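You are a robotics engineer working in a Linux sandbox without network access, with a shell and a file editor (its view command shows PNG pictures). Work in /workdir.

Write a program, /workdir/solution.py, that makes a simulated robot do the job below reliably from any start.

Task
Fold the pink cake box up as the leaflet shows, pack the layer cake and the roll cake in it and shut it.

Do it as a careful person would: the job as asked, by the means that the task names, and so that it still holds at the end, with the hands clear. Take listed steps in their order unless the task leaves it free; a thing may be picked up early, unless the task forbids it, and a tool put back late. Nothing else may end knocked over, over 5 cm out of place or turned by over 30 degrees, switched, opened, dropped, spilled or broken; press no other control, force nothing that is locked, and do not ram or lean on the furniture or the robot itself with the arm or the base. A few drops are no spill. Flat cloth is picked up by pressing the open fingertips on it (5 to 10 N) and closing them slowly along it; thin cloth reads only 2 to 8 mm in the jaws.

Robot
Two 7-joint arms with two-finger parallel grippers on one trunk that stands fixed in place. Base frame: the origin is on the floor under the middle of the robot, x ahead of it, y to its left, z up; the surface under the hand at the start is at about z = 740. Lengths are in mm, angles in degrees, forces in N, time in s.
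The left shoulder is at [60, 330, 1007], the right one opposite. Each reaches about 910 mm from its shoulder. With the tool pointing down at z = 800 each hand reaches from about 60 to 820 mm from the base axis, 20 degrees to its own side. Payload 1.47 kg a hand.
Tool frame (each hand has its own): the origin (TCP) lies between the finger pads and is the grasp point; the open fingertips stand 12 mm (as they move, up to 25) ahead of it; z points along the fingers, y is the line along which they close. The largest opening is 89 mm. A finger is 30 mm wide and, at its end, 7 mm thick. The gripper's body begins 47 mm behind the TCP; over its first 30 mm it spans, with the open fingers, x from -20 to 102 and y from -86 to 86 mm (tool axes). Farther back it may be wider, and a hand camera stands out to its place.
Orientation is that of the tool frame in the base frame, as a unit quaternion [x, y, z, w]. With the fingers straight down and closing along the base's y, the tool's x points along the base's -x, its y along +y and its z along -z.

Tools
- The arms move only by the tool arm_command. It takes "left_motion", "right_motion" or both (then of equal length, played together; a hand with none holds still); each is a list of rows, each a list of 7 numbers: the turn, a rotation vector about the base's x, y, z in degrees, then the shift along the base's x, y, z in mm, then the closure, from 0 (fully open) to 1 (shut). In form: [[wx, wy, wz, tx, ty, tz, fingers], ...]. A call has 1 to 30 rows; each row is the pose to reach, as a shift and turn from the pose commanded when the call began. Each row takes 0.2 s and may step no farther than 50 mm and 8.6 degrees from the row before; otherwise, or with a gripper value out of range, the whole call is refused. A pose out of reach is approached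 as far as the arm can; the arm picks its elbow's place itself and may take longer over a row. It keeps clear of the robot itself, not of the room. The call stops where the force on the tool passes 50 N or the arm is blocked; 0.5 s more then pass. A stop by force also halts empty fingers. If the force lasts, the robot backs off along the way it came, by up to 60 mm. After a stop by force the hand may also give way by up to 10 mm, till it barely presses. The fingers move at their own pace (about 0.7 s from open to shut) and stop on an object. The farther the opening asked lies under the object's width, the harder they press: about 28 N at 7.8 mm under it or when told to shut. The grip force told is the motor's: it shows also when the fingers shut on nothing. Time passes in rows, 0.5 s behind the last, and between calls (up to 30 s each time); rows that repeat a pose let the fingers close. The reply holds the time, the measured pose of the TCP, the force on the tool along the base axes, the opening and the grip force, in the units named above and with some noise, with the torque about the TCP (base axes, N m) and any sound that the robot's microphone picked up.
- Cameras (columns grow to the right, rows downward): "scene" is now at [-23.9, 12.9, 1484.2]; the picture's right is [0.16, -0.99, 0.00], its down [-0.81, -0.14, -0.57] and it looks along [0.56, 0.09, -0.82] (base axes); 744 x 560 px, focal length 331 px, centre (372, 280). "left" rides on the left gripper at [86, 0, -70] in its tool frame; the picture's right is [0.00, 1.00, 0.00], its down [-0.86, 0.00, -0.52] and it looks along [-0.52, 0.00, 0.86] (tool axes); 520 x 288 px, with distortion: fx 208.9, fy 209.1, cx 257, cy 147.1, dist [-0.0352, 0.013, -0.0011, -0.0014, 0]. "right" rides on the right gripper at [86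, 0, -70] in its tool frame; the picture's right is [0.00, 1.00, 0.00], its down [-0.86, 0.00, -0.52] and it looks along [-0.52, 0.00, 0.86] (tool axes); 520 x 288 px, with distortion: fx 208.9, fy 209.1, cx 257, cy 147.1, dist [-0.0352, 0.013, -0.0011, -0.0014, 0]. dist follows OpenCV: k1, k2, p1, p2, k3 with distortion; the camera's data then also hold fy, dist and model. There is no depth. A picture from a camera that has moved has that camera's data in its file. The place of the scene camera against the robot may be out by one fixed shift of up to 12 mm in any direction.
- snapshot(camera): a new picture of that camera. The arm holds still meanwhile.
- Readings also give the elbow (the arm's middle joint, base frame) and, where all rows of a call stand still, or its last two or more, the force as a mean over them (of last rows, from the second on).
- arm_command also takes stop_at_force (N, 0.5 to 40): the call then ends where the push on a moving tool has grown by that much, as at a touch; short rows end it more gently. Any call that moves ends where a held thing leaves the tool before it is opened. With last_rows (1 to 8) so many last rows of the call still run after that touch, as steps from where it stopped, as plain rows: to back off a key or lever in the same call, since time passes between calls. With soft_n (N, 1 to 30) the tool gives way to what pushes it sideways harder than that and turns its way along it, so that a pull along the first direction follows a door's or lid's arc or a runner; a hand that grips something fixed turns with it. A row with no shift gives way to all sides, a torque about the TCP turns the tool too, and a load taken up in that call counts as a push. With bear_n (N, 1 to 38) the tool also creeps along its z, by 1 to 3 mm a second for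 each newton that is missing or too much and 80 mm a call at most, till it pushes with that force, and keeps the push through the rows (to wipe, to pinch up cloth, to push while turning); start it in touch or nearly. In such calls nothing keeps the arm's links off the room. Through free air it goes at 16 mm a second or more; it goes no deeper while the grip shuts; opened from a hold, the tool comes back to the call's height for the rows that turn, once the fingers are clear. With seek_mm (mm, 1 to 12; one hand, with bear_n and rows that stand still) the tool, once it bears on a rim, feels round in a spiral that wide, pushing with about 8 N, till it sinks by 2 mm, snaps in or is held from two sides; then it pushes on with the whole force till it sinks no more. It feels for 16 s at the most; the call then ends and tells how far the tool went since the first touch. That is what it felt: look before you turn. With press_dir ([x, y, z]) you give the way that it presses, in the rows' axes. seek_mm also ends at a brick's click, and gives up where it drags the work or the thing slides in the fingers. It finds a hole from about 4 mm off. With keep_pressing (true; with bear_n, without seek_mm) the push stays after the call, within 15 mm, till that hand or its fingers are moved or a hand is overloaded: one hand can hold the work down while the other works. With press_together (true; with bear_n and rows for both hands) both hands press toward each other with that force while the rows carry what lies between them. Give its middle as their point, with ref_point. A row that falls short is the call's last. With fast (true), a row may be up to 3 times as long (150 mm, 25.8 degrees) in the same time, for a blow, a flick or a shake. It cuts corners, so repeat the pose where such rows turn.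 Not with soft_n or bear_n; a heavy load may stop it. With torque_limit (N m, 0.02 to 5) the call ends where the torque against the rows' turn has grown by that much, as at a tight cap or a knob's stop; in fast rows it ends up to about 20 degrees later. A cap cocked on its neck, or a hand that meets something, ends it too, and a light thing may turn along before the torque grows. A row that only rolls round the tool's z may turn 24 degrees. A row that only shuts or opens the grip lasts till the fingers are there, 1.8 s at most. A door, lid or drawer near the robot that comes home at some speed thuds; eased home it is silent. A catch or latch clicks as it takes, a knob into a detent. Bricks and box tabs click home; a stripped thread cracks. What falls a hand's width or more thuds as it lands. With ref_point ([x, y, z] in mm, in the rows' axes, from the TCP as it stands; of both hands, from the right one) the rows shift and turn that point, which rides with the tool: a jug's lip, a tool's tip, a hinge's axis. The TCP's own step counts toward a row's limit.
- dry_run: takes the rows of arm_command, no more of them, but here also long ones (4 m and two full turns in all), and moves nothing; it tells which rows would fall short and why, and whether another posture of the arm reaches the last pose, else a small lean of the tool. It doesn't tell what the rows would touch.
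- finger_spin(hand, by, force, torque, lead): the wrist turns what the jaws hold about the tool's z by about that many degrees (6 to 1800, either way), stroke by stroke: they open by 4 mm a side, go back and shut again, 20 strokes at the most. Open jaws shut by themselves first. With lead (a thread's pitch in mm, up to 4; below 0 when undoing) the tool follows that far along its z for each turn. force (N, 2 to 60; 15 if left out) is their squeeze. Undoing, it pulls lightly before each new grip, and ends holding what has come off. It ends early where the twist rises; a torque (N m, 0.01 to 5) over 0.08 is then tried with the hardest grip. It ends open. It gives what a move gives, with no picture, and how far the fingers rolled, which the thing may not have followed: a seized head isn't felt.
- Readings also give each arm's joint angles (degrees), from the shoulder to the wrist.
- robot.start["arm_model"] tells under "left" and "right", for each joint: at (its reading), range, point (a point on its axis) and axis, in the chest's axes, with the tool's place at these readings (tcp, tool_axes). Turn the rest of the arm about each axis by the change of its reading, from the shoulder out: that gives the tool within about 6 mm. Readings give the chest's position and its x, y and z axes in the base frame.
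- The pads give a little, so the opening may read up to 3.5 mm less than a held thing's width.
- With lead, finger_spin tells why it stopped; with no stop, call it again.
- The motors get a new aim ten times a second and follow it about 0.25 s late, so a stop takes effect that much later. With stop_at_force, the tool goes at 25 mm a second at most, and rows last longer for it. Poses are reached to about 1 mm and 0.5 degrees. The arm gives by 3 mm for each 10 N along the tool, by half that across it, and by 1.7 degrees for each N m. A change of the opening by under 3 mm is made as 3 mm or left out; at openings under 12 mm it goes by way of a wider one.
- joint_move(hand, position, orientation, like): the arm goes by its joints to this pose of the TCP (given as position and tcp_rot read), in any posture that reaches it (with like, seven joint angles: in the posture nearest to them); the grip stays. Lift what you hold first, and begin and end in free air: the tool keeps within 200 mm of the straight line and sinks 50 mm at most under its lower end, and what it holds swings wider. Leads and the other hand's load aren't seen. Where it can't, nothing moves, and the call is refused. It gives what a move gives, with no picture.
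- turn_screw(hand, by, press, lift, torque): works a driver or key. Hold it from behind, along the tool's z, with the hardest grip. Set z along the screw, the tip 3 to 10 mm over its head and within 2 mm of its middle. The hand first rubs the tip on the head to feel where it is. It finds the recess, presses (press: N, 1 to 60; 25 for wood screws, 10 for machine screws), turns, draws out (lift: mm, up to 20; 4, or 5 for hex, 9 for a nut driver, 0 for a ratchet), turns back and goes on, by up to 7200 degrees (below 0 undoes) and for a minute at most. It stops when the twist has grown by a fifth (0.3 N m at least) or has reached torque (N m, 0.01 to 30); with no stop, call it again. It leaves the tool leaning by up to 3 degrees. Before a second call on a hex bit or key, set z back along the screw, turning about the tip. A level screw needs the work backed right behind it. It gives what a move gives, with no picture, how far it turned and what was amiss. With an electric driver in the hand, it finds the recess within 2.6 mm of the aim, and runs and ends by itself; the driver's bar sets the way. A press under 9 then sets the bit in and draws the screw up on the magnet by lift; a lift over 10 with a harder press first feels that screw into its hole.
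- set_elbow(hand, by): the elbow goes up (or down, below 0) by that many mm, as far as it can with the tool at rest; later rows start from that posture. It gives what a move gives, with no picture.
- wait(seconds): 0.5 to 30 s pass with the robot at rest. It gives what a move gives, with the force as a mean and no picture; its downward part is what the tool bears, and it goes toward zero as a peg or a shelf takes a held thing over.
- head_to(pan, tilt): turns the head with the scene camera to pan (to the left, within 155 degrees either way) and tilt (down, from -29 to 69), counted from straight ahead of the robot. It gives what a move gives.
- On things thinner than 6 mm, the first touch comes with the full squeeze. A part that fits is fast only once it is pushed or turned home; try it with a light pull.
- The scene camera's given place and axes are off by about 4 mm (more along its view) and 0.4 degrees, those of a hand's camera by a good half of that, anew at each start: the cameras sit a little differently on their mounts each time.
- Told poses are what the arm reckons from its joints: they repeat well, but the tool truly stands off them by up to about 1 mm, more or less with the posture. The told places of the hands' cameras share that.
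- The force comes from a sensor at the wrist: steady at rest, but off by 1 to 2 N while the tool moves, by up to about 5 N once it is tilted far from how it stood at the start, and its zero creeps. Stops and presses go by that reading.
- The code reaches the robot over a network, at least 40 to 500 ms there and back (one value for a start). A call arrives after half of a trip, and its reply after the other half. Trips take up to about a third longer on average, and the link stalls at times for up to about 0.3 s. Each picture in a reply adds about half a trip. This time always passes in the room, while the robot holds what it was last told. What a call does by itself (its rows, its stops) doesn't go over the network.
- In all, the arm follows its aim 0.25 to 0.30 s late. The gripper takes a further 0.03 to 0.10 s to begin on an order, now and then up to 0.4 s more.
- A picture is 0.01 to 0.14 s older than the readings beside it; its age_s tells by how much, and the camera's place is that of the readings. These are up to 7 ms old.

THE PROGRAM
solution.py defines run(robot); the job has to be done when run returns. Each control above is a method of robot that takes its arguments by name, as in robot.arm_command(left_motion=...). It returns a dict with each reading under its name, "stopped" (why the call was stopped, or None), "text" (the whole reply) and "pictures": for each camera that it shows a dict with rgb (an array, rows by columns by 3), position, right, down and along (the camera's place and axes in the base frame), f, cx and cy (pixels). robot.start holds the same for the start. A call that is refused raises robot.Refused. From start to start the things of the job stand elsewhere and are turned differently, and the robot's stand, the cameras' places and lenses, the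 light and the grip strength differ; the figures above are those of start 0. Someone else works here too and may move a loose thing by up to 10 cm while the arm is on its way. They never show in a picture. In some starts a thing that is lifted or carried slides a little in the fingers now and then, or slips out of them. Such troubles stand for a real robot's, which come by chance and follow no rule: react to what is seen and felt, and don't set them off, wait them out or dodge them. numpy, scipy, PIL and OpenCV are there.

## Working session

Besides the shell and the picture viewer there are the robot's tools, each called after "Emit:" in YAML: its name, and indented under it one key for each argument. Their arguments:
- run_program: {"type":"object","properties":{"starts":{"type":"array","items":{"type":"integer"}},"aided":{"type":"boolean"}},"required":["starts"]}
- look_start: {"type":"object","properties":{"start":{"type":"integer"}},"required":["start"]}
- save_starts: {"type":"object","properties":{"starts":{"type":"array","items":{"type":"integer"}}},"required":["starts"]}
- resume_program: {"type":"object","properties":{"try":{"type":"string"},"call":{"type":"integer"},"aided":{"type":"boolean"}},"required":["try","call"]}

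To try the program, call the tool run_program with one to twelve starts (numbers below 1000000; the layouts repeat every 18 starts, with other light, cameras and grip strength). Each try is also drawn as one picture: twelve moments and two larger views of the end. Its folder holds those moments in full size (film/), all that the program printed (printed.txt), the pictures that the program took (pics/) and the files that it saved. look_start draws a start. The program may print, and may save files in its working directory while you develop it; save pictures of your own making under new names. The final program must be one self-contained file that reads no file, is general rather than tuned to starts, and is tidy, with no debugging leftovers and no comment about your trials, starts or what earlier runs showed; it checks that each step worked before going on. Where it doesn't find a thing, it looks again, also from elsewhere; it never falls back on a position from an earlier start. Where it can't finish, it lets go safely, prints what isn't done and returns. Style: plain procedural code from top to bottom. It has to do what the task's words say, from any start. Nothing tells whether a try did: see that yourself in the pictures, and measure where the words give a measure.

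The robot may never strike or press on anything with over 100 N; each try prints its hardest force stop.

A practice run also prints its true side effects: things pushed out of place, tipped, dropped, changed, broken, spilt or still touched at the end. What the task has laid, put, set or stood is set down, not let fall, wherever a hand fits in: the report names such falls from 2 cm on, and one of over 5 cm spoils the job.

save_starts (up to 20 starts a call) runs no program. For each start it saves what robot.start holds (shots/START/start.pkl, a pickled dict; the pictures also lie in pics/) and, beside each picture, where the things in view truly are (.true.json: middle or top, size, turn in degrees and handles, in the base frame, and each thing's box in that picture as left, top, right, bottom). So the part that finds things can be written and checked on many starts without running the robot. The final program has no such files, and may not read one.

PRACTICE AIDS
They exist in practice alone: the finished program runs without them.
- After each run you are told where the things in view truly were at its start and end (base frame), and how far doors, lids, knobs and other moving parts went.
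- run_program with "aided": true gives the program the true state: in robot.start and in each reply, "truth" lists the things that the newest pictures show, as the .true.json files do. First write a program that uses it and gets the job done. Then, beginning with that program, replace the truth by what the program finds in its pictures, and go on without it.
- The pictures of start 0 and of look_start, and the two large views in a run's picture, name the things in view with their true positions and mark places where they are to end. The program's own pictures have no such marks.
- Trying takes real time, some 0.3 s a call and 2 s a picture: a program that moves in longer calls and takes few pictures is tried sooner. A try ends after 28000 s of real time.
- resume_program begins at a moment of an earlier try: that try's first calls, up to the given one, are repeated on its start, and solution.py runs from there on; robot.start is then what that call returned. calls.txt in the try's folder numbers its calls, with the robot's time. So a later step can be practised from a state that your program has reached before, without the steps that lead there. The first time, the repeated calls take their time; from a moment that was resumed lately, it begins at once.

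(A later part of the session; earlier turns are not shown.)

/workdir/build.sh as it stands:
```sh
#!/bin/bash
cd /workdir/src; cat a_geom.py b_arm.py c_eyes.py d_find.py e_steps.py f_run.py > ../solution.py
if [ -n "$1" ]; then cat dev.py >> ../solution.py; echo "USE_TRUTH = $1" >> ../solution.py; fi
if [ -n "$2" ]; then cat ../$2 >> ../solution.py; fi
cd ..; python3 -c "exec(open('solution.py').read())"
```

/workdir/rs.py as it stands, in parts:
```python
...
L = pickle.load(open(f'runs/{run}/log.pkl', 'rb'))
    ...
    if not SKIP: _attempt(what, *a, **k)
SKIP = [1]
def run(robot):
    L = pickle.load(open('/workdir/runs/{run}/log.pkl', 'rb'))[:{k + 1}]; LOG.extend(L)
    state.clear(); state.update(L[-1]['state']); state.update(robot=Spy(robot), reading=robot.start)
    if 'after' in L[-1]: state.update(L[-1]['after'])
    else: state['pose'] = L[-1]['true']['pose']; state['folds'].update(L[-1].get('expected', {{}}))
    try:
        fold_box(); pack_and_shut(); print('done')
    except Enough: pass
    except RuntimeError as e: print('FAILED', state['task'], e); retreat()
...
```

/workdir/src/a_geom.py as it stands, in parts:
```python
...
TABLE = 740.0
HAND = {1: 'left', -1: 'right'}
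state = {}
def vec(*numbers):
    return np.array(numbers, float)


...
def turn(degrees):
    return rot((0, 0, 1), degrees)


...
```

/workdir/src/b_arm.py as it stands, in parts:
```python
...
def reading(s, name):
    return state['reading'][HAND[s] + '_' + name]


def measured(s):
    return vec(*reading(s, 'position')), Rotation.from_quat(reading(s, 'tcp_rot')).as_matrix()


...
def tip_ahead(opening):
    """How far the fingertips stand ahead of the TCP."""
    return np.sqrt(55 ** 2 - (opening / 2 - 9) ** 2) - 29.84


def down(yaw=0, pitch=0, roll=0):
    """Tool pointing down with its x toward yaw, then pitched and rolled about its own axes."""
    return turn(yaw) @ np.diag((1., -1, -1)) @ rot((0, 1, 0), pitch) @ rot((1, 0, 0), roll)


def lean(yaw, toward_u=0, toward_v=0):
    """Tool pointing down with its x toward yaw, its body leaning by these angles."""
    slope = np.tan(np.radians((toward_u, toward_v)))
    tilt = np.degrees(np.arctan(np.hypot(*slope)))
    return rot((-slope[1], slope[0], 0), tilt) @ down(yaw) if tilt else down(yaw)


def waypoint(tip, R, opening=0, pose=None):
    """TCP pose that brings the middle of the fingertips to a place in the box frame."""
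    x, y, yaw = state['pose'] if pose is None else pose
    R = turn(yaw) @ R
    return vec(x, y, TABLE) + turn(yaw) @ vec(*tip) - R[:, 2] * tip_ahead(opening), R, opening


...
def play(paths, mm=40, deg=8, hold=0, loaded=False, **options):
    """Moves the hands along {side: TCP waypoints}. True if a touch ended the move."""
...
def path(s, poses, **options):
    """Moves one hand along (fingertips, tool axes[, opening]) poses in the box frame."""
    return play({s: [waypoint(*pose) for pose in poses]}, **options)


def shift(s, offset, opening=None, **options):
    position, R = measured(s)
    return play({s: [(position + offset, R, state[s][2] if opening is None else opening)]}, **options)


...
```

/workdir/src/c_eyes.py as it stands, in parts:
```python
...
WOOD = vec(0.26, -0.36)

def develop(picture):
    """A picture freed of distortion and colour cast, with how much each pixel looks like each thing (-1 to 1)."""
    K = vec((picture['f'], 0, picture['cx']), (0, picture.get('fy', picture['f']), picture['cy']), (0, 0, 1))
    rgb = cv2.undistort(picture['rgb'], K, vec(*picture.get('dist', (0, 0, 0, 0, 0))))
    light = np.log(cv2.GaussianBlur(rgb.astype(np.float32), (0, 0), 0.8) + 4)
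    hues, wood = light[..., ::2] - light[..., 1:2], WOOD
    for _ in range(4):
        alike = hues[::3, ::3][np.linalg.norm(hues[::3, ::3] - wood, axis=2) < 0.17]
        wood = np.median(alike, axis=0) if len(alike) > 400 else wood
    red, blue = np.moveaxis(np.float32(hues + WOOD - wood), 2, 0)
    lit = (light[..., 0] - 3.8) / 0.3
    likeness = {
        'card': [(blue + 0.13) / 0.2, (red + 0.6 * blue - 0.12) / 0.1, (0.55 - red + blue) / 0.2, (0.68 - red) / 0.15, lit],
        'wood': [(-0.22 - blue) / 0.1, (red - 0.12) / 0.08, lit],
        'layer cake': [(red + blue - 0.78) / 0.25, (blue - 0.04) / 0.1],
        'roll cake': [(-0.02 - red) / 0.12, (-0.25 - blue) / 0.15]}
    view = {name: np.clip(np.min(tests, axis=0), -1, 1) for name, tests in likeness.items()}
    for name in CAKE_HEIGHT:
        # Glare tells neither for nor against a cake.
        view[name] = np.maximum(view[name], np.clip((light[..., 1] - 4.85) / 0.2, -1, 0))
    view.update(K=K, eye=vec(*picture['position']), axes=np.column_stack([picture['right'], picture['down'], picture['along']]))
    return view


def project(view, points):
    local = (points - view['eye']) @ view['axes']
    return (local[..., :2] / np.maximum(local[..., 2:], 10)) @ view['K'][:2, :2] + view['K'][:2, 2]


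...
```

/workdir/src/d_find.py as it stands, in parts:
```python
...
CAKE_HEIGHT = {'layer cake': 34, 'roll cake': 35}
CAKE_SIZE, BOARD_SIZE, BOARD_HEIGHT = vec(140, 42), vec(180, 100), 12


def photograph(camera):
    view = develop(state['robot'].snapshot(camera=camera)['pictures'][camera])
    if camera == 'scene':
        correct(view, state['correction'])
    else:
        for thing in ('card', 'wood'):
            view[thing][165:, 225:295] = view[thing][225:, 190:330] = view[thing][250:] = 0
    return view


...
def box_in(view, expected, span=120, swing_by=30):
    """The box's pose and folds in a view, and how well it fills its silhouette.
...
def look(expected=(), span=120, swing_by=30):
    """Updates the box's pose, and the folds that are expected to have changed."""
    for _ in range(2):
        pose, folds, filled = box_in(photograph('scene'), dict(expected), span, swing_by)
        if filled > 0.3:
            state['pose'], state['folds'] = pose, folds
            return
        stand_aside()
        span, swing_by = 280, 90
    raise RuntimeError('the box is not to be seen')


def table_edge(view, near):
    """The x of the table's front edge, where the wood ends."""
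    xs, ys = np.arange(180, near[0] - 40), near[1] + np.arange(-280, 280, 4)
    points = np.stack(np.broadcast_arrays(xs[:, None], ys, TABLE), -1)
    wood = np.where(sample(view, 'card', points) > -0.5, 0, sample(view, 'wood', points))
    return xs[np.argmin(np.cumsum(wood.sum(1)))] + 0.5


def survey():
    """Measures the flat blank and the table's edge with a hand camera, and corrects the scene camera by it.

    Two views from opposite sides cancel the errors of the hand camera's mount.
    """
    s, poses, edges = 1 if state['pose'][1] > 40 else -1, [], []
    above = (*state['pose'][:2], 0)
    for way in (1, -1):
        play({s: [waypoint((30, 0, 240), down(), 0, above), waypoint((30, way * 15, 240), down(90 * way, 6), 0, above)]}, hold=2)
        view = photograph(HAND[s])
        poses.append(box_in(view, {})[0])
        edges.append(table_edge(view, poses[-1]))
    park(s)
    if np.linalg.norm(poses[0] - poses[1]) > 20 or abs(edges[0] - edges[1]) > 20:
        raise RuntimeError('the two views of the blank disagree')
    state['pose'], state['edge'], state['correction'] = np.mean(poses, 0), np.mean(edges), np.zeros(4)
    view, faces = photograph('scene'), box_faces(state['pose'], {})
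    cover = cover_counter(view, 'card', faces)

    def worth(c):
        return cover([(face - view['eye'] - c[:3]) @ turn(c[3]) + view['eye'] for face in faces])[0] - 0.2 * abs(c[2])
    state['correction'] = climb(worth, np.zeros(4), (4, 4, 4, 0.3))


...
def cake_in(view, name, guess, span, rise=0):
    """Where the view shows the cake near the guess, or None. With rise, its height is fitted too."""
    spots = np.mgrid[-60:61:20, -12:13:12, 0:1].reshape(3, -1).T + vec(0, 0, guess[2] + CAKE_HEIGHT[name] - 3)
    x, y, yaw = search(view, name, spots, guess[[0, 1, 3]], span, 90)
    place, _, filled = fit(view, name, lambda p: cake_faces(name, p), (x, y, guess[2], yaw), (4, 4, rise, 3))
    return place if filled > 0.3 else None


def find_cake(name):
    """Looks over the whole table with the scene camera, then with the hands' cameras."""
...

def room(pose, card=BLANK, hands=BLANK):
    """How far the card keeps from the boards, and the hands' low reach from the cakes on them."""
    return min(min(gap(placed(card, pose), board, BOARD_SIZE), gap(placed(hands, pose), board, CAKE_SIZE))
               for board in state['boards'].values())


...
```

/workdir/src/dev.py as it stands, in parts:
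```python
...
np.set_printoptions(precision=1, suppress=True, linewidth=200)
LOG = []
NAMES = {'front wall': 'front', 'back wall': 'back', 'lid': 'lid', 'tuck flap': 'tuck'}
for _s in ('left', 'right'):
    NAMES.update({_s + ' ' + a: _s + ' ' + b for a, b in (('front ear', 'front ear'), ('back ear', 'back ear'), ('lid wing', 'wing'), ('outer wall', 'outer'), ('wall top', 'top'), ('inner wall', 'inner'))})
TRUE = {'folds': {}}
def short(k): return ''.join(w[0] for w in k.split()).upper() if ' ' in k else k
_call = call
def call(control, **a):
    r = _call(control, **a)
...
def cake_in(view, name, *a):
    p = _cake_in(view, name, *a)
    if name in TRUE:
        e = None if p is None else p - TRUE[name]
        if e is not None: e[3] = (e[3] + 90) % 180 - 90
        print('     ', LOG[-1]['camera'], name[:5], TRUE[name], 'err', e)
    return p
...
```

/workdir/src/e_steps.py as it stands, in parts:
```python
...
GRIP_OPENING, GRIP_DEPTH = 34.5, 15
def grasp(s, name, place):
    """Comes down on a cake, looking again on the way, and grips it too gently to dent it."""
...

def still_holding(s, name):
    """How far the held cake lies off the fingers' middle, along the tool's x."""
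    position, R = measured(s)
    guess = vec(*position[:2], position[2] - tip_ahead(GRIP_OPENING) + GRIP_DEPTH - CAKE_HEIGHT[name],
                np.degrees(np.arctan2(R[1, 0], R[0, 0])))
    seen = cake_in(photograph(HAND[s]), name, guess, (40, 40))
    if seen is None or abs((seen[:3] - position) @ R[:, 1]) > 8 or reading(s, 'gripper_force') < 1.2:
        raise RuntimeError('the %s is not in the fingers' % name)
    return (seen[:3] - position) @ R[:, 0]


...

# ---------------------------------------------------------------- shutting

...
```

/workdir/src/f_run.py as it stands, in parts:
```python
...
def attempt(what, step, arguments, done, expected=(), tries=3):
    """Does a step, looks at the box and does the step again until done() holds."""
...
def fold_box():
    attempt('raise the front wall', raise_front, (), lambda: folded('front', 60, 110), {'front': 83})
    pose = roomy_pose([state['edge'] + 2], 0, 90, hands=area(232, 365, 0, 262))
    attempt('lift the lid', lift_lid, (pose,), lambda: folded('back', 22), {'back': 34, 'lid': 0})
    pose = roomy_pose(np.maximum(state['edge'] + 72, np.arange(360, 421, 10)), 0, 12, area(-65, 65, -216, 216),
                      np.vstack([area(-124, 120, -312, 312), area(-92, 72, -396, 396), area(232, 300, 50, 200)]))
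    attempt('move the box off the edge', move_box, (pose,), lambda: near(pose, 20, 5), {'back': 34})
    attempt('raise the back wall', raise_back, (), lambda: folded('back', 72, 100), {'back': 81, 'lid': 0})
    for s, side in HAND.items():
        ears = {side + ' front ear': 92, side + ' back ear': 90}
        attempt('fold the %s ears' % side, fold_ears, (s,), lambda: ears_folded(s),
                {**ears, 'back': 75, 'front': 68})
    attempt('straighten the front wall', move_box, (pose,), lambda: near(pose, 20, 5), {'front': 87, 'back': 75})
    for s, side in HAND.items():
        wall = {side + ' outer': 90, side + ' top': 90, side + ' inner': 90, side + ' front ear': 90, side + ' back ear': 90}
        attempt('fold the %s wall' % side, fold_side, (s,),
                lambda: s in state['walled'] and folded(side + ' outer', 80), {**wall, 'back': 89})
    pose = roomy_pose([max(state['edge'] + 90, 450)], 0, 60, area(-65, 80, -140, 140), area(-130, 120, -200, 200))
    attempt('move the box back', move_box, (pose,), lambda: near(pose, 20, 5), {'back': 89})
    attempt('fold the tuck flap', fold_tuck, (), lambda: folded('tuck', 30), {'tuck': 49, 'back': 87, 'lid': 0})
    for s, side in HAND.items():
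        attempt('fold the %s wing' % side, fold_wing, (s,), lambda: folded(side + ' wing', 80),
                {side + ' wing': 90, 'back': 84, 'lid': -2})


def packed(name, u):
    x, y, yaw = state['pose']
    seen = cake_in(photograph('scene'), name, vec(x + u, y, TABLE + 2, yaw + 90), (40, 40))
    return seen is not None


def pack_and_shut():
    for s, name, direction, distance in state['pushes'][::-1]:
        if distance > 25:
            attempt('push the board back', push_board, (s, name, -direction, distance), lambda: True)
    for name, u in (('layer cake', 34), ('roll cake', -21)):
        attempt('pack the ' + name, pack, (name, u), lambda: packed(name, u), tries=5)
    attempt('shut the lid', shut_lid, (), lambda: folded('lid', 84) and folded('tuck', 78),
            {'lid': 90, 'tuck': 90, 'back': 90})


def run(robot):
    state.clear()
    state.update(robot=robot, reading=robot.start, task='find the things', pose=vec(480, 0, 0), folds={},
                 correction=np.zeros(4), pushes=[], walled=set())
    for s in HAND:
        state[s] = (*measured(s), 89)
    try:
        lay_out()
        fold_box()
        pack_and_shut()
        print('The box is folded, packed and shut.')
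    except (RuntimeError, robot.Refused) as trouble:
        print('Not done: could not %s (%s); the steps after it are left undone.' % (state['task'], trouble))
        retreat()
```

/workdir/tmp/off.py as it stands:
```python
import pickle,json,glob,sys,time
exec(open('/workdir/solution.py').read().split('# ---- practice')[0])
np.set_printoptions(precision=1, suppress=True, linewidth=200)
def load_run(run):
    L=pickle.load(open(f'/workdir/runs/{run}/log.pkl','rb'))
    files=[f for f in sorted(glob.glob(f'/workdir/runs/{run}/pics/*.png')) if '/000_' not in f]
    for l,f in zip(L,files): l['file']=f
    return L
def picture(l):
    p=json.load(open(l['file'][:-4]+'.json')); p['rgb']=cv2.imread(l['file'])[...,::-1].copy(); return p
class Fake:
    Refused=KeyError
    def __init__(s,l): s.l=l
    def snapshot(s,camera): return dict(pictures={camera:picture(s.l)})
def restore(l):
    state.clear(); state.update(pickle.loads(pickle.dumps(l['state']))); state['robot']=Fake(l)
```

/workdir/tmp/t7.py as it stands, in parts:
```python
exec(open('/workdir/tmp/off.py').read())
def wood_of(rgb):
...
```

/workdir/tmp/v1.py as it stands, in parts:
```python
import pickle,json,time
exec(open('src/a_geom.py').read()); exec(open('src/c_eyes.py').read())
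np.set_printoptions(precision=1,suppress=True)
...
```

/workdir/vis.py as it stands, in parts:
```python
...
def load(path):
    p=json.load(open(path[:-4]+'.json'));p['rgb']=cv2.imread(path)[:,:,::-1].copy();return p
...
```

```bash
cd /workdir && python3 - <<'E'
import re
p='src/c_eyes.py'; s=open(p).read()
old=s[s.index('def develop'):s.index('def project')]
new='''def wood_hue(hues):
    wood = WOOD
    for _ in range(4):
        alike = hues[np.linalg.norm(hues - wood, axis=2) < 0.17]
        wood = np.median(alike, axis=0) if len(alike) > 400 else wood
    return wood


def develop(picture, woods):
    """A picture freed of distortion, with how much each pixel looks like each thing (-1 to 1).

    The table's hue in all pictures of this camera so far (woods) tells its colour cast.
    """
    K = vec((picture['f'], 0, picture['cx']), (0, picture.get('fy', picture['f']), picture['cy']), (0, 0, 1))
    rgb = cv2.undistort(picture['rgb'], K, vec(*picture.get('dist', (0, 0, 0, 0, 0))))
    light = np.log(cv2.GaussianBlur(rgb.astype(np.float32), (0, 0), 0.8) + 4)
    hues = light[..., ::2] - light[..., 1:2]
    woods.append(wood_hue(hues[::3, ::3]))
    red, blue = np.moveaxis(np.float32(hues + WOOD - np.median(woods, axis=0)), 2, 0)
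    lit = (light[..., 0] - 3.8) / 0.3
    likeness = {
        'card': [(blue + 0.13) / 0.2, (red + 0.6 * blue - 0.12) / 0.1, (0.55 - red + blue) / 0.2, (0.68 - red) / 0.15, lit],
        'wood': [(red - blue - 0.24) / 0.12, lit + 1],
        'layer cake': [(red + blue - 0.78) / 0.25, (blue - 0.04) / 0.1],
        'roll cake': [(-red - 0.6 * blue - 0.24) / 0.12, (-0.25 - blue) / 0.15]}
    view = {name: np.clip(np.min(tests, axis=0), -1, 1) for name, tests in likeness.items()}
    for name in CAKE_HEIGHT:
        # A cake tells neither for nor against the box, nor glare for or against a cake.
        view['card'] = np.maximum(view['card'], np.minimum(view[name], 0))
        view[name] = np.maximum(view[name], np.clip((light[..., 1] - 4.85) / 0.2, -1, 0))
    view.update(K=K, eye=vec(*picture['position']), axes=np.column_stack([picture['right'], picture['down'], picture['along']]))
    return view


'''
s=s.replace(old,new); open(p,'w').write(s)
p='src/d_find.py'; s=open(p).read()
s=s.replace("['pictures'][camera])","['pictures'][camera], state['woods'].setdefault(camera, []))"); open(p,'w').write(s)
p='src/f_run.py'; s=open(p).read()
s=s.replace("pushes=[], walled=set())","pushes=[], walled=set(), woods={})"); open(p,'w').write(s)
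p='tmp/off.py'; s=open(p).read()
s=s.replace("state['robot']=Fake(l)","state['robot']=Fake(l); state.setdefault('woods',{})"); open(p,'w').write(s)
E
./build.sh False; cat > tmp/t1.py <<'E'
exec(open('/workdir/tmp/off.py').read())
ims=[]
for run in ('046_start1','046_start7','046_start9','047_start2','047_start7','047_start9','064_start2','064_start4','064_start11','064_start13'):
    out=[]
    for l in [l for l in load_run(run) if l['camera']!='scene' and l['task'].startswith('meas')][:2]:
        restore(l); v=photograph(l['camera']); t=l['true']['pose']
        p,_,f=box_in(v,{})
        out.append('%s %s %.2f'%(table_edge(v,t),p-t,f))
        ims.append(cv2.resize(np.dstack([(v['wood']+1)*127]*2+[np.maximum(v['card']*255,(v['wood']+1)*127)]).clip(0,255).astype(np.uint8),None,fx=.6,fy=.6))
    print(run,' | '.join(out))
cv2.imwrite('tmp/m.png',np.vstack([np.hstack(ims[i:i+4]) for i in range(0,20,4)]))
E
python3 tmp/t1.py
```

```text
046_start1 396.5 [-0.2  2.6 -0.4] 0.66 | 396.5 [ 0.1  1.5 -0.2] 0.84
046_start7 349.5 [0.4 2.1 0.3] 0.65 | 350.5 [ 2.6 -1.8  0.4] 0.90
046_start9 244.5 [-0.6 -0.6 -0.1] 0.48 | 245.5 [-0.1 -1.4  0. ] 0.71
047_start2 252.5 [ 1.1 -1.9  0.8] 0.84 | 247.5 [ 1.4 -0.1  0.6] 0.79
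047_start7 349.5 [0.5 1.9 0.2] 0.63 | 350.5 [ 2.4 -1.6  0.2] 0.89
047_start9 244.5 [-0.6 -0.6  0. ] 0.47 | 245.5 [-0.2 -1.   0.1] 0.71
064_start2 252.5 [ 0.9 -1.1  0.7] 0.85 | 247.5 [0.8 0.1 0.8] 0.79
064_start4 396.5 [-1.2 -0.8 -0.2] 0.82 | 398.5 [ 2.2  1.8 -0.2] 0.94
064_start11 257.5 [-1.   0.4  0.2] 0.92 | 252.5 [-1.4 -1.4  0.1] 0.93
064_start13 295.5 [-1.5  4.1 -0.5] 0.62 | 299.5 [ 2.6  3.2 -0.4] 0.78
```

View /workdir/tmp/m.png

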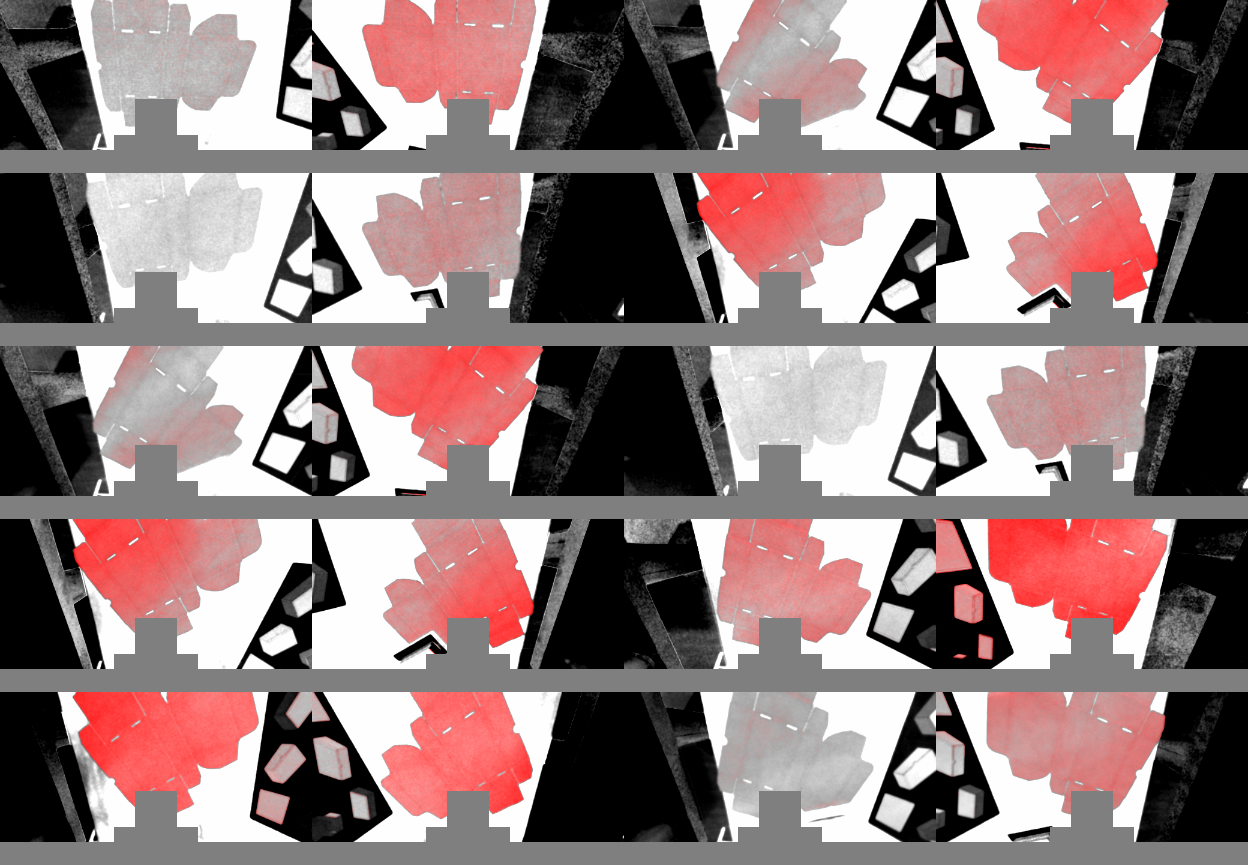

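```bash
cd /workdir && python3 - <<'E'
import json
for n in range(18):
    T = {x['name']: x for m in (n + 18, n) for x in json.load(open(f'/workdir/shots/{m}/pics/000_scene.true.json'))['things']}
    print(n,' '.join('%s(%d,%d,%d)'%(k[:5],*v['centre'][:2],v['yaw']) for k,v in T.items() if 'centre' in v and 'box ' not in k and 'board' not in k))
print({k:(v.get('size'),v.get('foot_top_z')) for k,v in T.items() if 'box ' not in k})
E
```

```text
0 pink (434,80,-120) layer(655,398,-51) roll (618,-226,132) bread(470,-950,0)
1 pink (550,-13,-92) layer(731,365,-19) roll (679,-310,-159)
2 pink (411,98,-60) layer(604,328,33) roll (608,-270,-143)
3 pink (489,102,-55) layer(676,382,-82) roll (633,-283,-146) bread(520,-1000,0)
4 pink (562,-28,-108) layer(671,388,-150) roll (711,-298,-155)
5 pink (459,7,-99) layer(595,325,129) roll (640,-354,159)
6 pink (547,90,-106) layer(638,435,-50) roll (618,-220,-93)
7 pink (517,-22,-125) layer(707,318,-7) roll (695,-264,-152) bread(520,-1050,0) noodl(749,-1021,0) dough(750,-1020,0)
8 pink (504,-22,-111) layer(657,383,-27) roll (612,-313,-51)
9 pink (377,116,-81) layer(523,374,102) roll (607,-270,150)
10 pink (459,-34,-64) layer(636,352,-112) roll (673,-283,68)
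11 pink (448,-61,-58) layer(550,293,99) roll (561,-373,14)
12 pink (494,118,-109) layer(633,423,-23) roll (572,-272,-15)
13 pink (447,-61,-110) layer(680,242,-165) roll (637,-284,15)
14 pink (516,-43,-80) layer(698,249,117) roll (633,-381,-122)
15 pink (395,-30,-79) layer(528,333,39) roll (599,-320,43)
16 pink (539,96,-58) layer(681,433,-65) roll (705,-133,30) bread(520,-950,0)
17 pink (503,43,-119) layer(611,385,62) roll (650,-285,110) bread(520,-1000,0)
{'pink cake box': ([191.0, 127.0, 2.0], [740.0, 742.0]), 'layer cake': ([140.0, 42.0, 34.0], [752.0, 786.0]), 'roll cake': ([140.0, 42.0, 35.0], [752.0, 787.0]), 'red work board': ([180.0, 100.0, 12.0], [740.0, 752.0]), 'black work board': ([180.0, 100.0, 12.0], [740.0, 752.0]), 'bread plate': ([230.0, 230.0, 29.0], [780.0, 809.0])}
```

```bash
cd /workdir && python3 - <<'E'
p='src/e_steps.py'; s=open(p).read()
old=s[s.index('def still_holding'):s.index('# ---------------------------------------------------------------- shutting')]
new='''def gripping(s):
    return reading(s, 'gripper_force') > 1 and reading(s, 'gripper_width') > 25


def hold_offset(s, name):
    """How far the held cake lies off the fingers' middle, along the tool's x."""
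    position, R = measured(s)
    guess = vec(*position[:2], position[2] - tip_ahead(GRIP_OPENING) + GRIP_DEPTH - CAKE_HEIGHT[name],
                np.degrees(np.arctan2(R[1, 0], R[0, 0])))
    seen = cake_in(photograph(HAND[s]), name, guess, (40, 40))
    if not gripping(s):
        raise RuntimeError('the %s is not in the fingers' % name)
    return 0 if seen is None else (seen[:3] - position) @ R[:, 0]


def stow(s, name, u):
    """Takes a lifted cake round the lid's wing, lowers it into the box and lets go."""
    R, floor = down(-s * 90), 2.5 + CAKE_HEIGHT[name] - GRIP_DEPTH

    def carry_by(*stops, **options):
        return path(s, [((u, v, floor + up), R, GRIP_OPENING) for u, v, up in stops], loaded=True, **options)
    u_now, v_now = in_box_frame(measured(s)[0])
    carry_by((u_now, s * max(abs(v_now), 215), 40), (-60, s * 215, 40), mm=30, hold=1)
    pose, _, filled = box_in(photograph('scene'), {})
    if filled < WELL_SEEN:
        raise RuntimeError('the box is not to be seen')
    state['pose'], v = pose, s * hold_offset(s, name)
    carry_by((-66, s * 200, 72), (-66, v, 72), (u - 10, v, 72), (u - 6, v, 64), mm=25, hold=1)
    carry_by((u - 2, v, 40), (u, v, 20), (u, v, 0), mm=15, stop_at_force=5)
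    if measured(s)[0][2] - tip_ahead(GRIP_OPENING) > TABLE + floor + 8:
        raise RuntimeError('something is in the way of the ' + name)
    shift(s, vec(0, 0, 0), 45, hold=3)
    path(s, [((u, v, floor + 25), R, 45)], mm=15)
    path(s, [((-24, v, 70), R, 45), ((-66, v, 100), R), ((-66, s * 150, 130), R)])


def pack(name, u):
    """Sets a cake down across the box, or else back where it was."""
    place = find_cake(name)
    s = 1 if place[1] > state['pose'][1] else -1
    grasp(s, name, place)
    home, R, _ = state[s]
    try:
        shift(s, vec(0, 0, 30), mm=15, hold=1, loaded=True)
        stow(s, name, u)
    except RuntimeError:
        if gripping(s):
            u_now, v_now = in_box_frame(measured(s)[0])
            path(s, [((u, v, 96), down(-s * 90), GRIP_OPENING) for u, v in (
                (u_now - 6, v_now), (-66, v_now), (-66, s * 215))] if abs(v_now) < 200 else [], mm=25)
            play({s: [(home + (0, 0, up), R, GRIP_OPENING) for up in (60, 20, 0)]}, mm=20, hold=1)
        raise


def push_cake_back(name):
    """Pushes a cake to the back of the box, where the lid leaves the hand no room to set it down."""
    u, v = in_box_frame(state['packed'][name])
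    R, start = down(-90), max(u - 34, -46)
    path(1, [((-66, 150, 110), R), ((-66, v, 100), R), ((start, v, 70), R)])
    if path(1, [((start, v, 25), R)], stop_at_force=4):
        raise RuntimeError('there is no room for the fingers before the ' + name)
    path(1, [((start + 6, v, 25), R), ((4, v, 22), lean(-90, -12)), ((-4, v, 25), lean(-90, -12))], mm=10)
    path(1, [((-24, v, 70), R), ((-66, v, 100), R), ((-66, 150, 130), R)])


'''
s=s.replace(old,new); open(p,'w').write(s)

p='src/d_find.py'; s=open(p).read()
s=s.replace("filled > 0.3:\n            state['pose']","filled > WELL_SEEN:\n            state['pose']")
s=s.replace("return place if filled > 0.3 else None","return place if filled > WELL_SEEN else None")
s=s.replace("vec(180, 100), 12\n","vec(180, 100), 12\nWELL_SEEN = 0.2\n")
s=s.replace("""    if np.linalg.norm(poses[0] - poses[1]) > 20 or abs(edges[0] - edges[1]) > 20:
        raise RuntimeError('the two views of the blank disagree')
    state['pose'], state['edge'], state['correction'] = np.mean(poses, 0), np.mean(edges), np.zeros(4)
""","""    if np.linalg.norm(poses[0] - poses[1]) > 20:
        raise RuntimeError('the two views of the blank disagree')
    # Glare can hide the wood near the edge, which only ever makes the edge seem farther.
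    state['pose'], state['edge'] = np.mean(poses, 0), min(np.mean(edges), min(edges) + 4)
    state['correction'] = np.zeros(4)
""")
s=s.replace("return xs[np.argmin(np.cumsum(wood.sum(1)))] + 0.5","return xs[np.argmin(np.cumsum(wood.sum(1)))] + 3")
s=s.replace("def room(pose","""def in_box_frame(point):
    return (point[:2] - state['pose'][:2]) @ turn(state['pose'][2])[:2, :2]


def room(pose""")
open(p,'w').write(s)

p='src/f_run.py'; s=open(p).read()
old=s[s.index('def packed'):s.index("    attempt('shut the lid'")]
new='''def packed(name, least_u, most_u):
    """Whether the cake lies across the box, with its middle within these bounds."""
    x, y, yaw = state['pose']
    seen = cake_in(photograph('scene'), name, vec(x, y, TABLE + 2, yaw + 90), (64, 40))
    if seen is None:
        return False
    state['packed'][name] = seen
    u, v = in_box_frame(seen)
    return least_u < u < most_u and abs(v) < 26 and abs((seen[3] - yaw) % 180 - 90) < 20


def pack_and_shut():
    for s, name, direction, distance in state['pushes'][::-1]:
        if distance > 25:
            attempt('push the board back', push_board, (s, name, -direction, distance), lambda: True)
    attempt('pack the layer cake', pack, ('layer cake', -8), lambda: packed('layer cake', -45, 48), tries=5)
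    attempt('push the layer cake back', push_cake_back, ('layer cake',), lambda: packed('layer cake', 27, 48))
    attempt('pack the roll cake', pack, ('roll cake', -20), lambda: packed('roll cake', -45, 5), tries=5)
'''
s=s.replace(old,new).replace("walled=set(), woods={})","walled=set(), woods={}, packed={})").replace("state['edge'] + 90, 450","state['edge'] + 115, 450")
open(p,'w').write(s)

# overlay: long prints go to a file
p='src/dev.py'; s=open(p).read()
s=s.replace("LOG = []\n","""LOG = []
def print(*a, **k):
    text = ' '.join(map(str, a))
    open('dev.txt', 'a').write(text + '\\n')
    if LOUD or text.startswith(('Trouble', 'Not', 'The', 'FAIL', 'done')): builtins.print(text[:170])
LOUD = False
""")
open(p,'w').write(s)
p='rs.py'; s=open(p).read()
s=s.replace("    if 'after' in L[-1]","    state.setdefault('woods', {{}}); state.setdefault('packed', {{}})\n    if 'after' in L[-1]").replace("SKIP = [1]","SKIP = [1]; LOUD = True")
open(p,'w').write(s)
E
python3 rs.py 064_start4 'pack the layer cake'
```

```text
call 187 t 582.3 after fold the right wing
```

Emit:
resume_program:
  try: "064_start4"
  call: 187
  aided: true

```text
start 4: the program ran to its end; ended at 852 s after 148 calls; force stops 0; side effects: none; picture: runs/065_start4/film.png
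truly, at the start (base frame, mm): pink cake box middle [562.0, -28.0, 741.0], turned -108.0 degrees; layer cake middle [671.0, 388.0, 769.0], turned -150.0 degrees; pink cake box inside top [566.0, -29.0, 742.0], turned -108.0 degrees; roll cake middle [711.0, -298.0, 769.0], turned -155.0 degrees; pink cake box left front ear middle [513.0, 116.0, 741.0], turned to -0.0 degrees (shut 90.0, open 0.0); pink cake box front wall middle [474.0, 1.0, 741.0], turned to 0.0 degrees (shut 90.0, open 0.0); pink cake box left outer wall middle [601.0, 91.0, 741.0], turned to 0.0 degrees (shut 90.0, open 0.0); pink cake box left wall top middle [610.0, 121.0, 741.0], turned to 0.0 degrees (shut 90.0, open 0.0); pink cake box left inner wall middle [620.0, 150.0, 741.0], turned to 0.0 degrees (shut 90.0, open 0.0); pink cake box right front ear middle [438.0, -115.0, 741.0], turned to -0.0 degrees (shut 90.0, open 0.0); pink cake box left back ear middle [686.0, 60.0, 741.0], turned to 0.0 degrees (shut 90.0, open 0.0); pink cake box back wall middle [650.0, -57.0, 741.0], turned to -0.0 degrees (shut 90.0, open 0.0); pink cake box right outer wall middle [523.0, -147.0, 741.0], turned to 0.0 degrees (shut 90.0, open 0.0); pink cake box right wall top middle [513.0, -176.0, 741.0], turned to 0.0 degrees (shut 90.0, open 0.0); black work board middle [671.0, 388.0, 746.0], turned -150.0 degrees
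truly, at the end (base frame, mm): pink cake box middle [478.0, -2.0, 741.0], turned -92.0 degrees; layer cake middle [507.0, -4.0, 759.0], turned 87.0 degrees; pink cake box inside top [482.0, -2.0, 742.0], turned -92.0 degrees; roll cake middle [620.0, -239.0, 757.0], turned -131.0 degrees; pink cake box right wall top middle [475.0, -96.0, 799.0], turned to 88.5 degrees (shut 90.0, open 0.0); pink cake box left lid wing middle [526.0, 91.0, 864.0], turned to 72.9 degrees (shut 90.0, open 0.0); pink cake box left wall top middle [481.0, 92.0, 799.0], turned to 89.0 degrees (shut 90.0, open 0.0); pink cake box right outer wall middle [475.0, -98.0, 770.0], turned to 89.5 degrees (shut 90.0, open 0.0); black work board middle [671.0, 388.0, 746.0], turned -150.0 degrees; pink cake box right inner wall middle [476.0, -93.0, 771.0], turned to 90.8 degrees (shut 90.0, open 0.0)
truly, parts that move: pink cake box left front ear turns from 90 (shut) to 0 (open) degrees: -0 at the start, -13.2 to 162.2 on the way, 89.6 at the end; pink cake box front wall turns from 90 (shut) to 0 (open) degrees: 0 at the start, 0 to 144.3 on the way, 89.2 at the end; pink cake box left outer wall turns from 90 (shut) to 0 (open) degrees: 0 at the start, -0.6 to 90.4 on the way, 89.5 at the end; pink cake box left wall top turns from 90 (shut) to 0 (open) degrees: 0 at the start, -0.1 to 103 on the way, 89 at the end; pink cake box left inner wall turns from 90 (shut) to 0 (open) degrees: 0 at the start, 0 to 105.7 on the way, 90.3 at the end; pink cake box right front ear turns from 90 (shut) to 0 (open) degrees: -0 at the start, -13.2 to 167.1 on the way, 89.6 at the end; pink cake box left back ear turns from 90 (shut) to 0 (open) degrees: 0 at the start, -1.2 to 161.3 on the way, 89.6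 at the end; pink cake box back wall turns from 90 (shut) to 0 (open) degrees: -0 at the start, -1.7 to 91.6 on the way, 89.4 at the end
98.  752. -155.] err [-0.6  0.5  3.1 -0.3]
      right roll  [ 711. -298.  752. -155.] err [-0.6  0.1  2.7 -0.2]
      right roll  [ 413. -212.  782.  -92.] err [-1.9 -5.2  0.1 -0.3]
Trouble while trying to pack the roll cake: something is in the way of the roll cake
 701 pack the roll cake [478.  -2.  -2.] err [ 2.9  1.6 -0.1] 
      scene roll  [ 711. -297.  752. -155.] err None
      scene roll  [ 711. -297.  752. -155.] err [-1.1  3.   0.  -1.8]
      right roll  [ 711. -297.  752. -155.] err [-0.5 -0.4  2.9  0.2]
      right roll  [ 711. -297.  752. -155.] err [-0.9 -0.8  3.5  0.2]
      right roll  [ 414. -212.  783.  -92.] err [-1.9 -4.5 -0.4  0.3]
   [stop] pack the roll cake stopped in row 12 (right hand): the held thing left the tool; the commanded pose is now the measured one
Trouble while trying to pack the roll cake: something is in the way of the roll cake
 753 pack the roll cake [478.  -2.  -2.] err [ 2.9  1.6 -0.1] 
      scene roll  [ 620. -240.  740. -132.] err None
      scene roll  [ 620. -240.  740. -132.] err [-11.8   8.1  12.   -1.6]
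      right roll  [ 620. -240.  740. -132.] err [ 0.2  1.  12.4  0.2]
      right roll  [ 620. -240.  740. -132.] err [0.  0.1 8.6 0.2]
      right roll  [ 620. -240.  740. -132.] err [-43.1  42.1  42.4  -2.1]
Trouble while trying to pack the roll cake: the roll cake is not in the fingers
 783 pack the roll cake [478.  -2.  -2.] err [ 2.9  1.6 -0.1] 
      scene roll  [ 620. -240.  740. -132.] err None
      scene roll  [ 620. -240.  740. -132.] err [-11.8   8.1  12.   -1.6]
      right roll  [ 620. -240.  740. -132.] err [-0.5  1.1 12.6 -0.1]
      right roll  [ 620. -240.  740. -132.] err [-0.5  0.1  9.   0.3]
      right roll  [ 620. -239.  740. -131.] err [-65.9  18.3  42.9  -1.8]
Trouble while trying to pack the roll cake: the roll cake is not in the fingers
 814 pack the roll cake [478.  -2.  -2.] err [ 2.9  1.6 -0.1] 
      scene roll  [ 620. -239.  740. -131.] err None
      scene roll  [ 620. -239.  740. -131.] err [-11.8   8.   12.   -2.5]
      right roll  [ 620. -239.  740. -131.] err [-0.4  0.6 15.  -0.6]
      right roll  [ 620. -239.  740. -131.] err [-0.6 -0.8  9.  -0.5]
      right roll  [ 620. -239.  740. -131.] err [-45.4  44.1  43.7   0.2]
Trouble while trying to pack the roll cake: the roll cake is not in the fingers
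 845 pack the roll cake [478.  -2.  -2.] err [ 2.9  1.6 -0.1] 
      scene roll  [ 620. -239.  740. -131.] err None
FAILED pack the roll cake it did not work in 5 tries
```

```bash
cd /workdir && head -16 runs/065_start4/dev.txt | cut -c1-150; cat > x1.py <<'E'
def cake_truth(name):
    t = state['reading'].get('truth') or []; t = t.get('things', t) if isinstance(t, dict) else t
    return next((x for x in t if x['name'] == name), None)
def rel(s, name):
    c = cake_truth(name); p, R = measured(s)
    return ((vec(*c['centre']) - p) @ R).round(1), round(c.get('tilt', 0), 1), round(reading(s, 'gripper_force'), 1), round(reading(s, 'gripper_width'), 1)
def pack_and_shut():
    global GRIP_DEPTH
    for name, s, depth in (('roll cake', -1, 15), ('roll cake', -1, 23), ('layer cake', 1, 15)):
        GRIP_DEPTH = depth
        place = find_cake(name); grasp(s, name, place); home, R, _ = state[s]
        print(name, depth, rel(s, name))
        try:
            shift(s, vec(0, 0, 15), mm=15, hold=1, loaded=True)
            for i in range(8):
                play({s: [(home + (-60, s * 30, 18), turn(40 * s) @ R, GRIP_OPENING), (home + (0, 0, 15), R, GRIP_OPENING)] * 2}, mm=30, loaded=True)
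                print('   ', state['reading']['time_s'], rel(s, name))
            play({s: [(home, R, GRIP_OPENING)]}, hold=2)
        except RuntimeError as e: print('   ', state['reading']['time_s'], e)
        shift(s, vec(0, 0, 0), 60, hold=4); shift(s, vec(0, 0, 120))
E
python3 rs.py 064_start4 'pack the layer cake' '' x1.py
```

```text
      scene layer [ 671.  388.  752. -150.] err [-2.  -4.8  0.   0.8]
      left layer [ 671.  388.  752. -150.] err [-1.   0.9  0.9  0.4]
      left layer [ 671.  388.  752. -150.] err [-0.9  0.4  0.2  0.4]
      left layer [439. 214. 782.  87.] err [-0.5  0.8 -0.3  3.1]
 625 pack the layer cak [488.  -3.  -2.] err [1.2 1.1 0.4] 
      scene layer [480.  -3. 742.  88.] err [ 5.2  4.1  0.  -1.8]
Trouble while trying to push the layer cake back: there is no room for the fingers before the layer cake
 651 push the layer cak [478.  -2.  -2.] err [ 2.9  1.6 -0.1] 
      scene layer [506.  -4. 742.  87.] err [1.9 1.1 0.  0.1]
      scene roll  [ 711. -298.  752. -155.] err [-0.8  3.9  0.  -1.7]
      right roll  [ 711. -298.  752. -155.] err [-0.6  0.5  3.1 -0.3]
      right roll  [ 711. -298.  752. -155.] err [-0.6  0.1  2.7 -0.2]
      right roll  [ 413. -212.  782.  -92.] err [-1.9 -5.2  0.1 -0.3]
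Trouble while trying to pack the roll cake: something is in the way of the roll cake
 701 pack the roll cake [478.  -2.  -2.] err [ 2.9  1.6 -0.1] 
      scene roll  [ 711. -297.  752. -155.] err None
call 187 t 582.3 after fold the right wing
```

Emit:
resume_program:
  try: "064_start4"
  call: 187
  aided: true

```text
start 4: the program ran to its end; ended at 765 s after 61 calls; force stops 0; side effects: layer cake broken; roll cake broken; picture: runs/066_start4/film.png
truly, at the start (base frame, mm): pink cake box middle [562.0, -28.0, 741.0], turned -108.0 degrees; layer cake middle [671.0, 388.0, 769.0], turned -150.0 degrees; pink cake box inside top [566.0, -29.0, 742.0], turned -108.0 degrees; roll cake middle [711.0, -298.0, 769.0], turned -155.0 degrees; pink cake box left front ear middle [513.0, 116.0, 741.0], turned to -0.0 degrees (shut 90.0, open 0.0); pink cake box front wall middle [474.0, 1.0, 741.0], turned to 0.0 degrees (shut 90.0, open 0.0); pink cake box left outer wall middle [601.0, 91.0, 741.0], turned to 0.0 degrees (shut 90.0, open 0.0); pink cake box left wall top middle [610.0, 121.0, 741.0], turned to 0.0 degrees (shut 90.0, open 0.0); pink cake box left inner wall middle [620.0, 150.0, 741.0], turned to 0.0 degrees (shut 90.0, open 0.0); pink cake box right front ear middle [438.0, -115.0, 741.0], turned to -0.0 degrees (shut 90.0, open 0.0); pink cake box left back ear middle [686.0, 60.0, 741.0], turned to 0.0 degrees (shut 90.0, open 0.0); pink cake box back wall middle [650.0, -57.0, 741.0], turned to -0.0 degrees (shut 90.0, open 0.0); pink cake box right outer wall middle [523.0, -147.0, 741.0], turned to 0.0 degrees (shut 90.0, open 0.0); pink cake box right wall top middle [513.0, -176.0, 741.0], turned to 0.0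 degrees (shut 90.0, open 0.0); black work board middle [671.0, 388.0, 746.0], turned -150.0 degrees
truly, at the end (base frame, mm): pink cake box middle [488.0, -3.0, 741.0], turned -92.0 degrees; layer cake middle [671.0, 390.0, 767.0], turned -150.0 degrees; pink cake box inside top [492.0, -3.0, 742.0], turned -92.0 degrees; roll cake middle [698.0, -306.0, 769.0], turned -166.0 degrees; black work board middle [671.0, 388.0, 746.0], turned -150.0 degrees; pink cake box left lid wing middle [537.0, 89.0, 865.0], turned to 73.0 degrees (shut 90.0, open 0.0); pink cake box left wall top middle [492.0, 91.0, 799.0], turned to 89.1 degrees (shut 90.0, open 0.0); pink cake box left inner wall middle [492.0, 88.0, 771.0], turned to 90.4 degrees (shut 90.0, open 0.0); pink cake box lid middle [554.0, -6.0, 861.0], turned to -1.2 degrees (shut 90.0, open 0.0); pink cake box tuck flap middle [538.0, -5.0, 942.0], turned to 46.3 degrees (shut 90.0, open 0.0); pink cake box right wall top middle [484.0, -97.0, 799.0], turned to 88.5 degrees (shut 90.0, open 0.0); pink cake box right lid wing middle [529.0, -89.0, 865.0], turned to 97.7 degrees (shut 90.0, open 0.0); pink cake box back wall middle [552.0, -6.0, 770.0], turned to 89.2 degrees (shut 90.0, open 0.0)
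truly, parts that move: pink cake box left front ear turns from 90 (shut) to 0 (open) degrees: -0 at the start, -0 to 89.6 on the way, 89.6 at the end; pink cake box front wall turns from 90 (shut) to 0 (open) degrees: 0 at the start, 0 to 89.9 on the way, 89.9 at the end; pink cake box left outer wall turns from 90 (shut) to 0 (open) degrees: 0 at the start, 0 to 89.5 on the way, 89.5 at the end; pink cake box left wall top turns from 90 (shut) to 0 (open) degrees: 0 at the start, 0 to 89.1 on the way, 89.1 at the end; pink cake box left inner wall turns from 90 (shut) to 0 (open) degrees: 0 at the start, 0 to 90.4 on the way, 90.4 at the end; pink cake box right front ear turns from 90 (shut) to 0 (open) degrees: -0 at the start, -0 to 89.6 on the way, 89.6 at the end; pink cake box left back ear turns from 90 (shut) to 0 (open) degrees: 0 at the start, 0 to 0 on the way, 0 at the end; pink cake box back wall turns from 90 (shut) to 0 (open) degrees: -0 at the start, -0 to 89.2 on the way, 89.2 at the end
      scene roll  [ 711. -298.  752. -155.] err [ 1.   3.2  0.  -1. ]
      right roll  [ 711. -298.  752. -155.] err [-0.8  0.2  2.2 -0.2]
      right roll  [ 711. -298.  752. -155.] err [-0.8  0.   3.6 -0.2]
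roll cake 15 (array([ 1.9, -0.6, 26. ]), 1, 3.3, 35.7)
    606.9 (array([ 0.6,  0.3, 31. ]), 9, 3.2, 35.7)
    612.0 (array([ 1.1, -0.2, 31.2]), 9, 2.9, 35.7)
    616.8 (array([ 1.1, -0.5, 31.9]), 9, 2.9, 35.7)
    621.8 (array([ 0.5, -0.4, 31.4]), 9, 2.8, 35.4)
    626.6 (array([ 0.6,  0.2, 32.3]), 8, 2.5, 35.4)
    631.5 (array([ 0.7, -0.6, 32.8]), 8, 2.2, 35.4)
   [stop] fold the right wing stopped in row 11 (right hand): the held thing left the tool; the commanded pose is now the measured one
    634.8 stopped in row 11 (right hand): the held thing left the tool; the commanded pose is now the measured one
      scene roll  [ 696. -306.  752. -166.] err [-2.2  1.8  0.  -1.4]
      right roll  [ 696. -306.  752. -166.] err [-0.9 -0.5  3.  -0. ]
      right roll  [ 696. -306.  752. -166.] err [-0.9 -0.9  3.9 -0.1]
   [stop] fold the right wing stopped in row 6 (right hand): the held thing left the tool; the commanded pose is now the measured one
roll cake 23 (array([ 2.8, -0.5, 19.1]), 1, 1.3, 35.4)
    661.6 (array([ 3.6, -0.3, 18.7]), 1, 1.5, 35.4)
    666.8 (array([ 3.2, -0.1, 19.4]), 1, 1.3, 35.4)
    671.6 (array([ 2.4,  0.2, 19. ]), 1, 1.7, 35.4)
    676.5 (array([ 3.2, -0.1, 18.9]), 1, 1.4, 35.4)
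    681.4 (array([ 3. ,  0. , 19.4]), 1, 1.5, 35.4)
    686.4 (array([ 2.7, -0.2, 19. ]), 1, 1.1, 35.4)
    691.3 (array([ 3.3, -0.4, 19.1]), 1, 1.3, 35.4)
    696.5 (array([ 3.1, -0.4, 18.7]), 1, 1.1, 35.4)
      scene layer [ 671.  388.  752. -150.] err [-2.  -4.8  0.   0.8]
      left layer [ 671.  388.  752. -150.] err [-1.   1.   2.2  0.2]
      left layer [ 671.  388.  752. -150.] err [-1.   0.5  0.1  0.4]
   [stop] fold the right wing stopped in row 5 (left hand): the held thing left the tool; the commanded pose is now the measured one
layer cake 15 (array([ 2.1, -0.5, 26.7]), 0, 1.3, 34.7)
    724.5 (array([ 1.5, -1.1, 42.2]), 0, 0.1, 34.3)
    729.4 (array([ 1.8, -1. , 42.2]), 0, 0.0, 34.3)
    734.4 (array([ 1.8, -0.4, 41.4]), 0, 0.0, 34.3)
    739.3 (array([ 1.5, -0.3, 41.3]), 0, 0.1, 34.3)
    744.2 (array([ 1.5, -0.9, 41.3]), 0, 0.1, 34.3)
    749.1 (array([ 1.8, -0.9, 41.6]), 0, 0.1, 34.3)
    754.0 (array([ 1.8, -0.2, 41.8]), 0, 0.1, 34.3)
    758.9 (array([ 0.8, -0.2, 41.3]), 0, 0.0, 34.3)
done
```

```bash
cd /workdir && cat > x1.py <<'E'
def pack_and_shut():
    for name, s, depth in (('roll cake', -1, 22), ('layer cake', 1, 15)):
        place = find_cake(name); t = TRUE[name]; yaw = s * ((s * t[3] + 135) % 180 - 135)
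        def over(above, opening, off=0): return waypoint(vec(*t[:2], 12 + CAKE_HEIGHT[name] + above) + turn(yaw) @ vec(0, off, 0), down(yaw), opening, (0, 0, 0))
        play({s: [over(60, 64), over(-depth, 64)]}, mm=25, hold=2)
        for mode in ['slow'] * 14 + ['fast'] * 14:
            p, R, _ = over(-depth, 34.5, np.random.uniform(-2, 2))
            play({s: [(p, R, 64)]}, hold=3)
            if mode == 'slow': play({s: [(p, R, w) for w in (47, 47, 44.1, 44.1, 40.9, 40.9, 37.7, 37.7, 34.5)]}, hold=2)
            else: play({s: [(p, R, 34.5)]}, hold=3)
            f = reading(s, 'gripper_force'); builtins.print(mode[0], '%.1f/%.1f' % (f, reading(s, 'gripper_width')), end=' ')
            if f < 2: break
        builtins.print()
        shift(s, vec(0, 0, 0), 60, hold=4); shift(s, vec(0, 0, 120))
E
python3 rs.py 064_start4 'pack the layer cake' '' x1.py
```

```text
call 187 t 582.3 after fold the right wing
```

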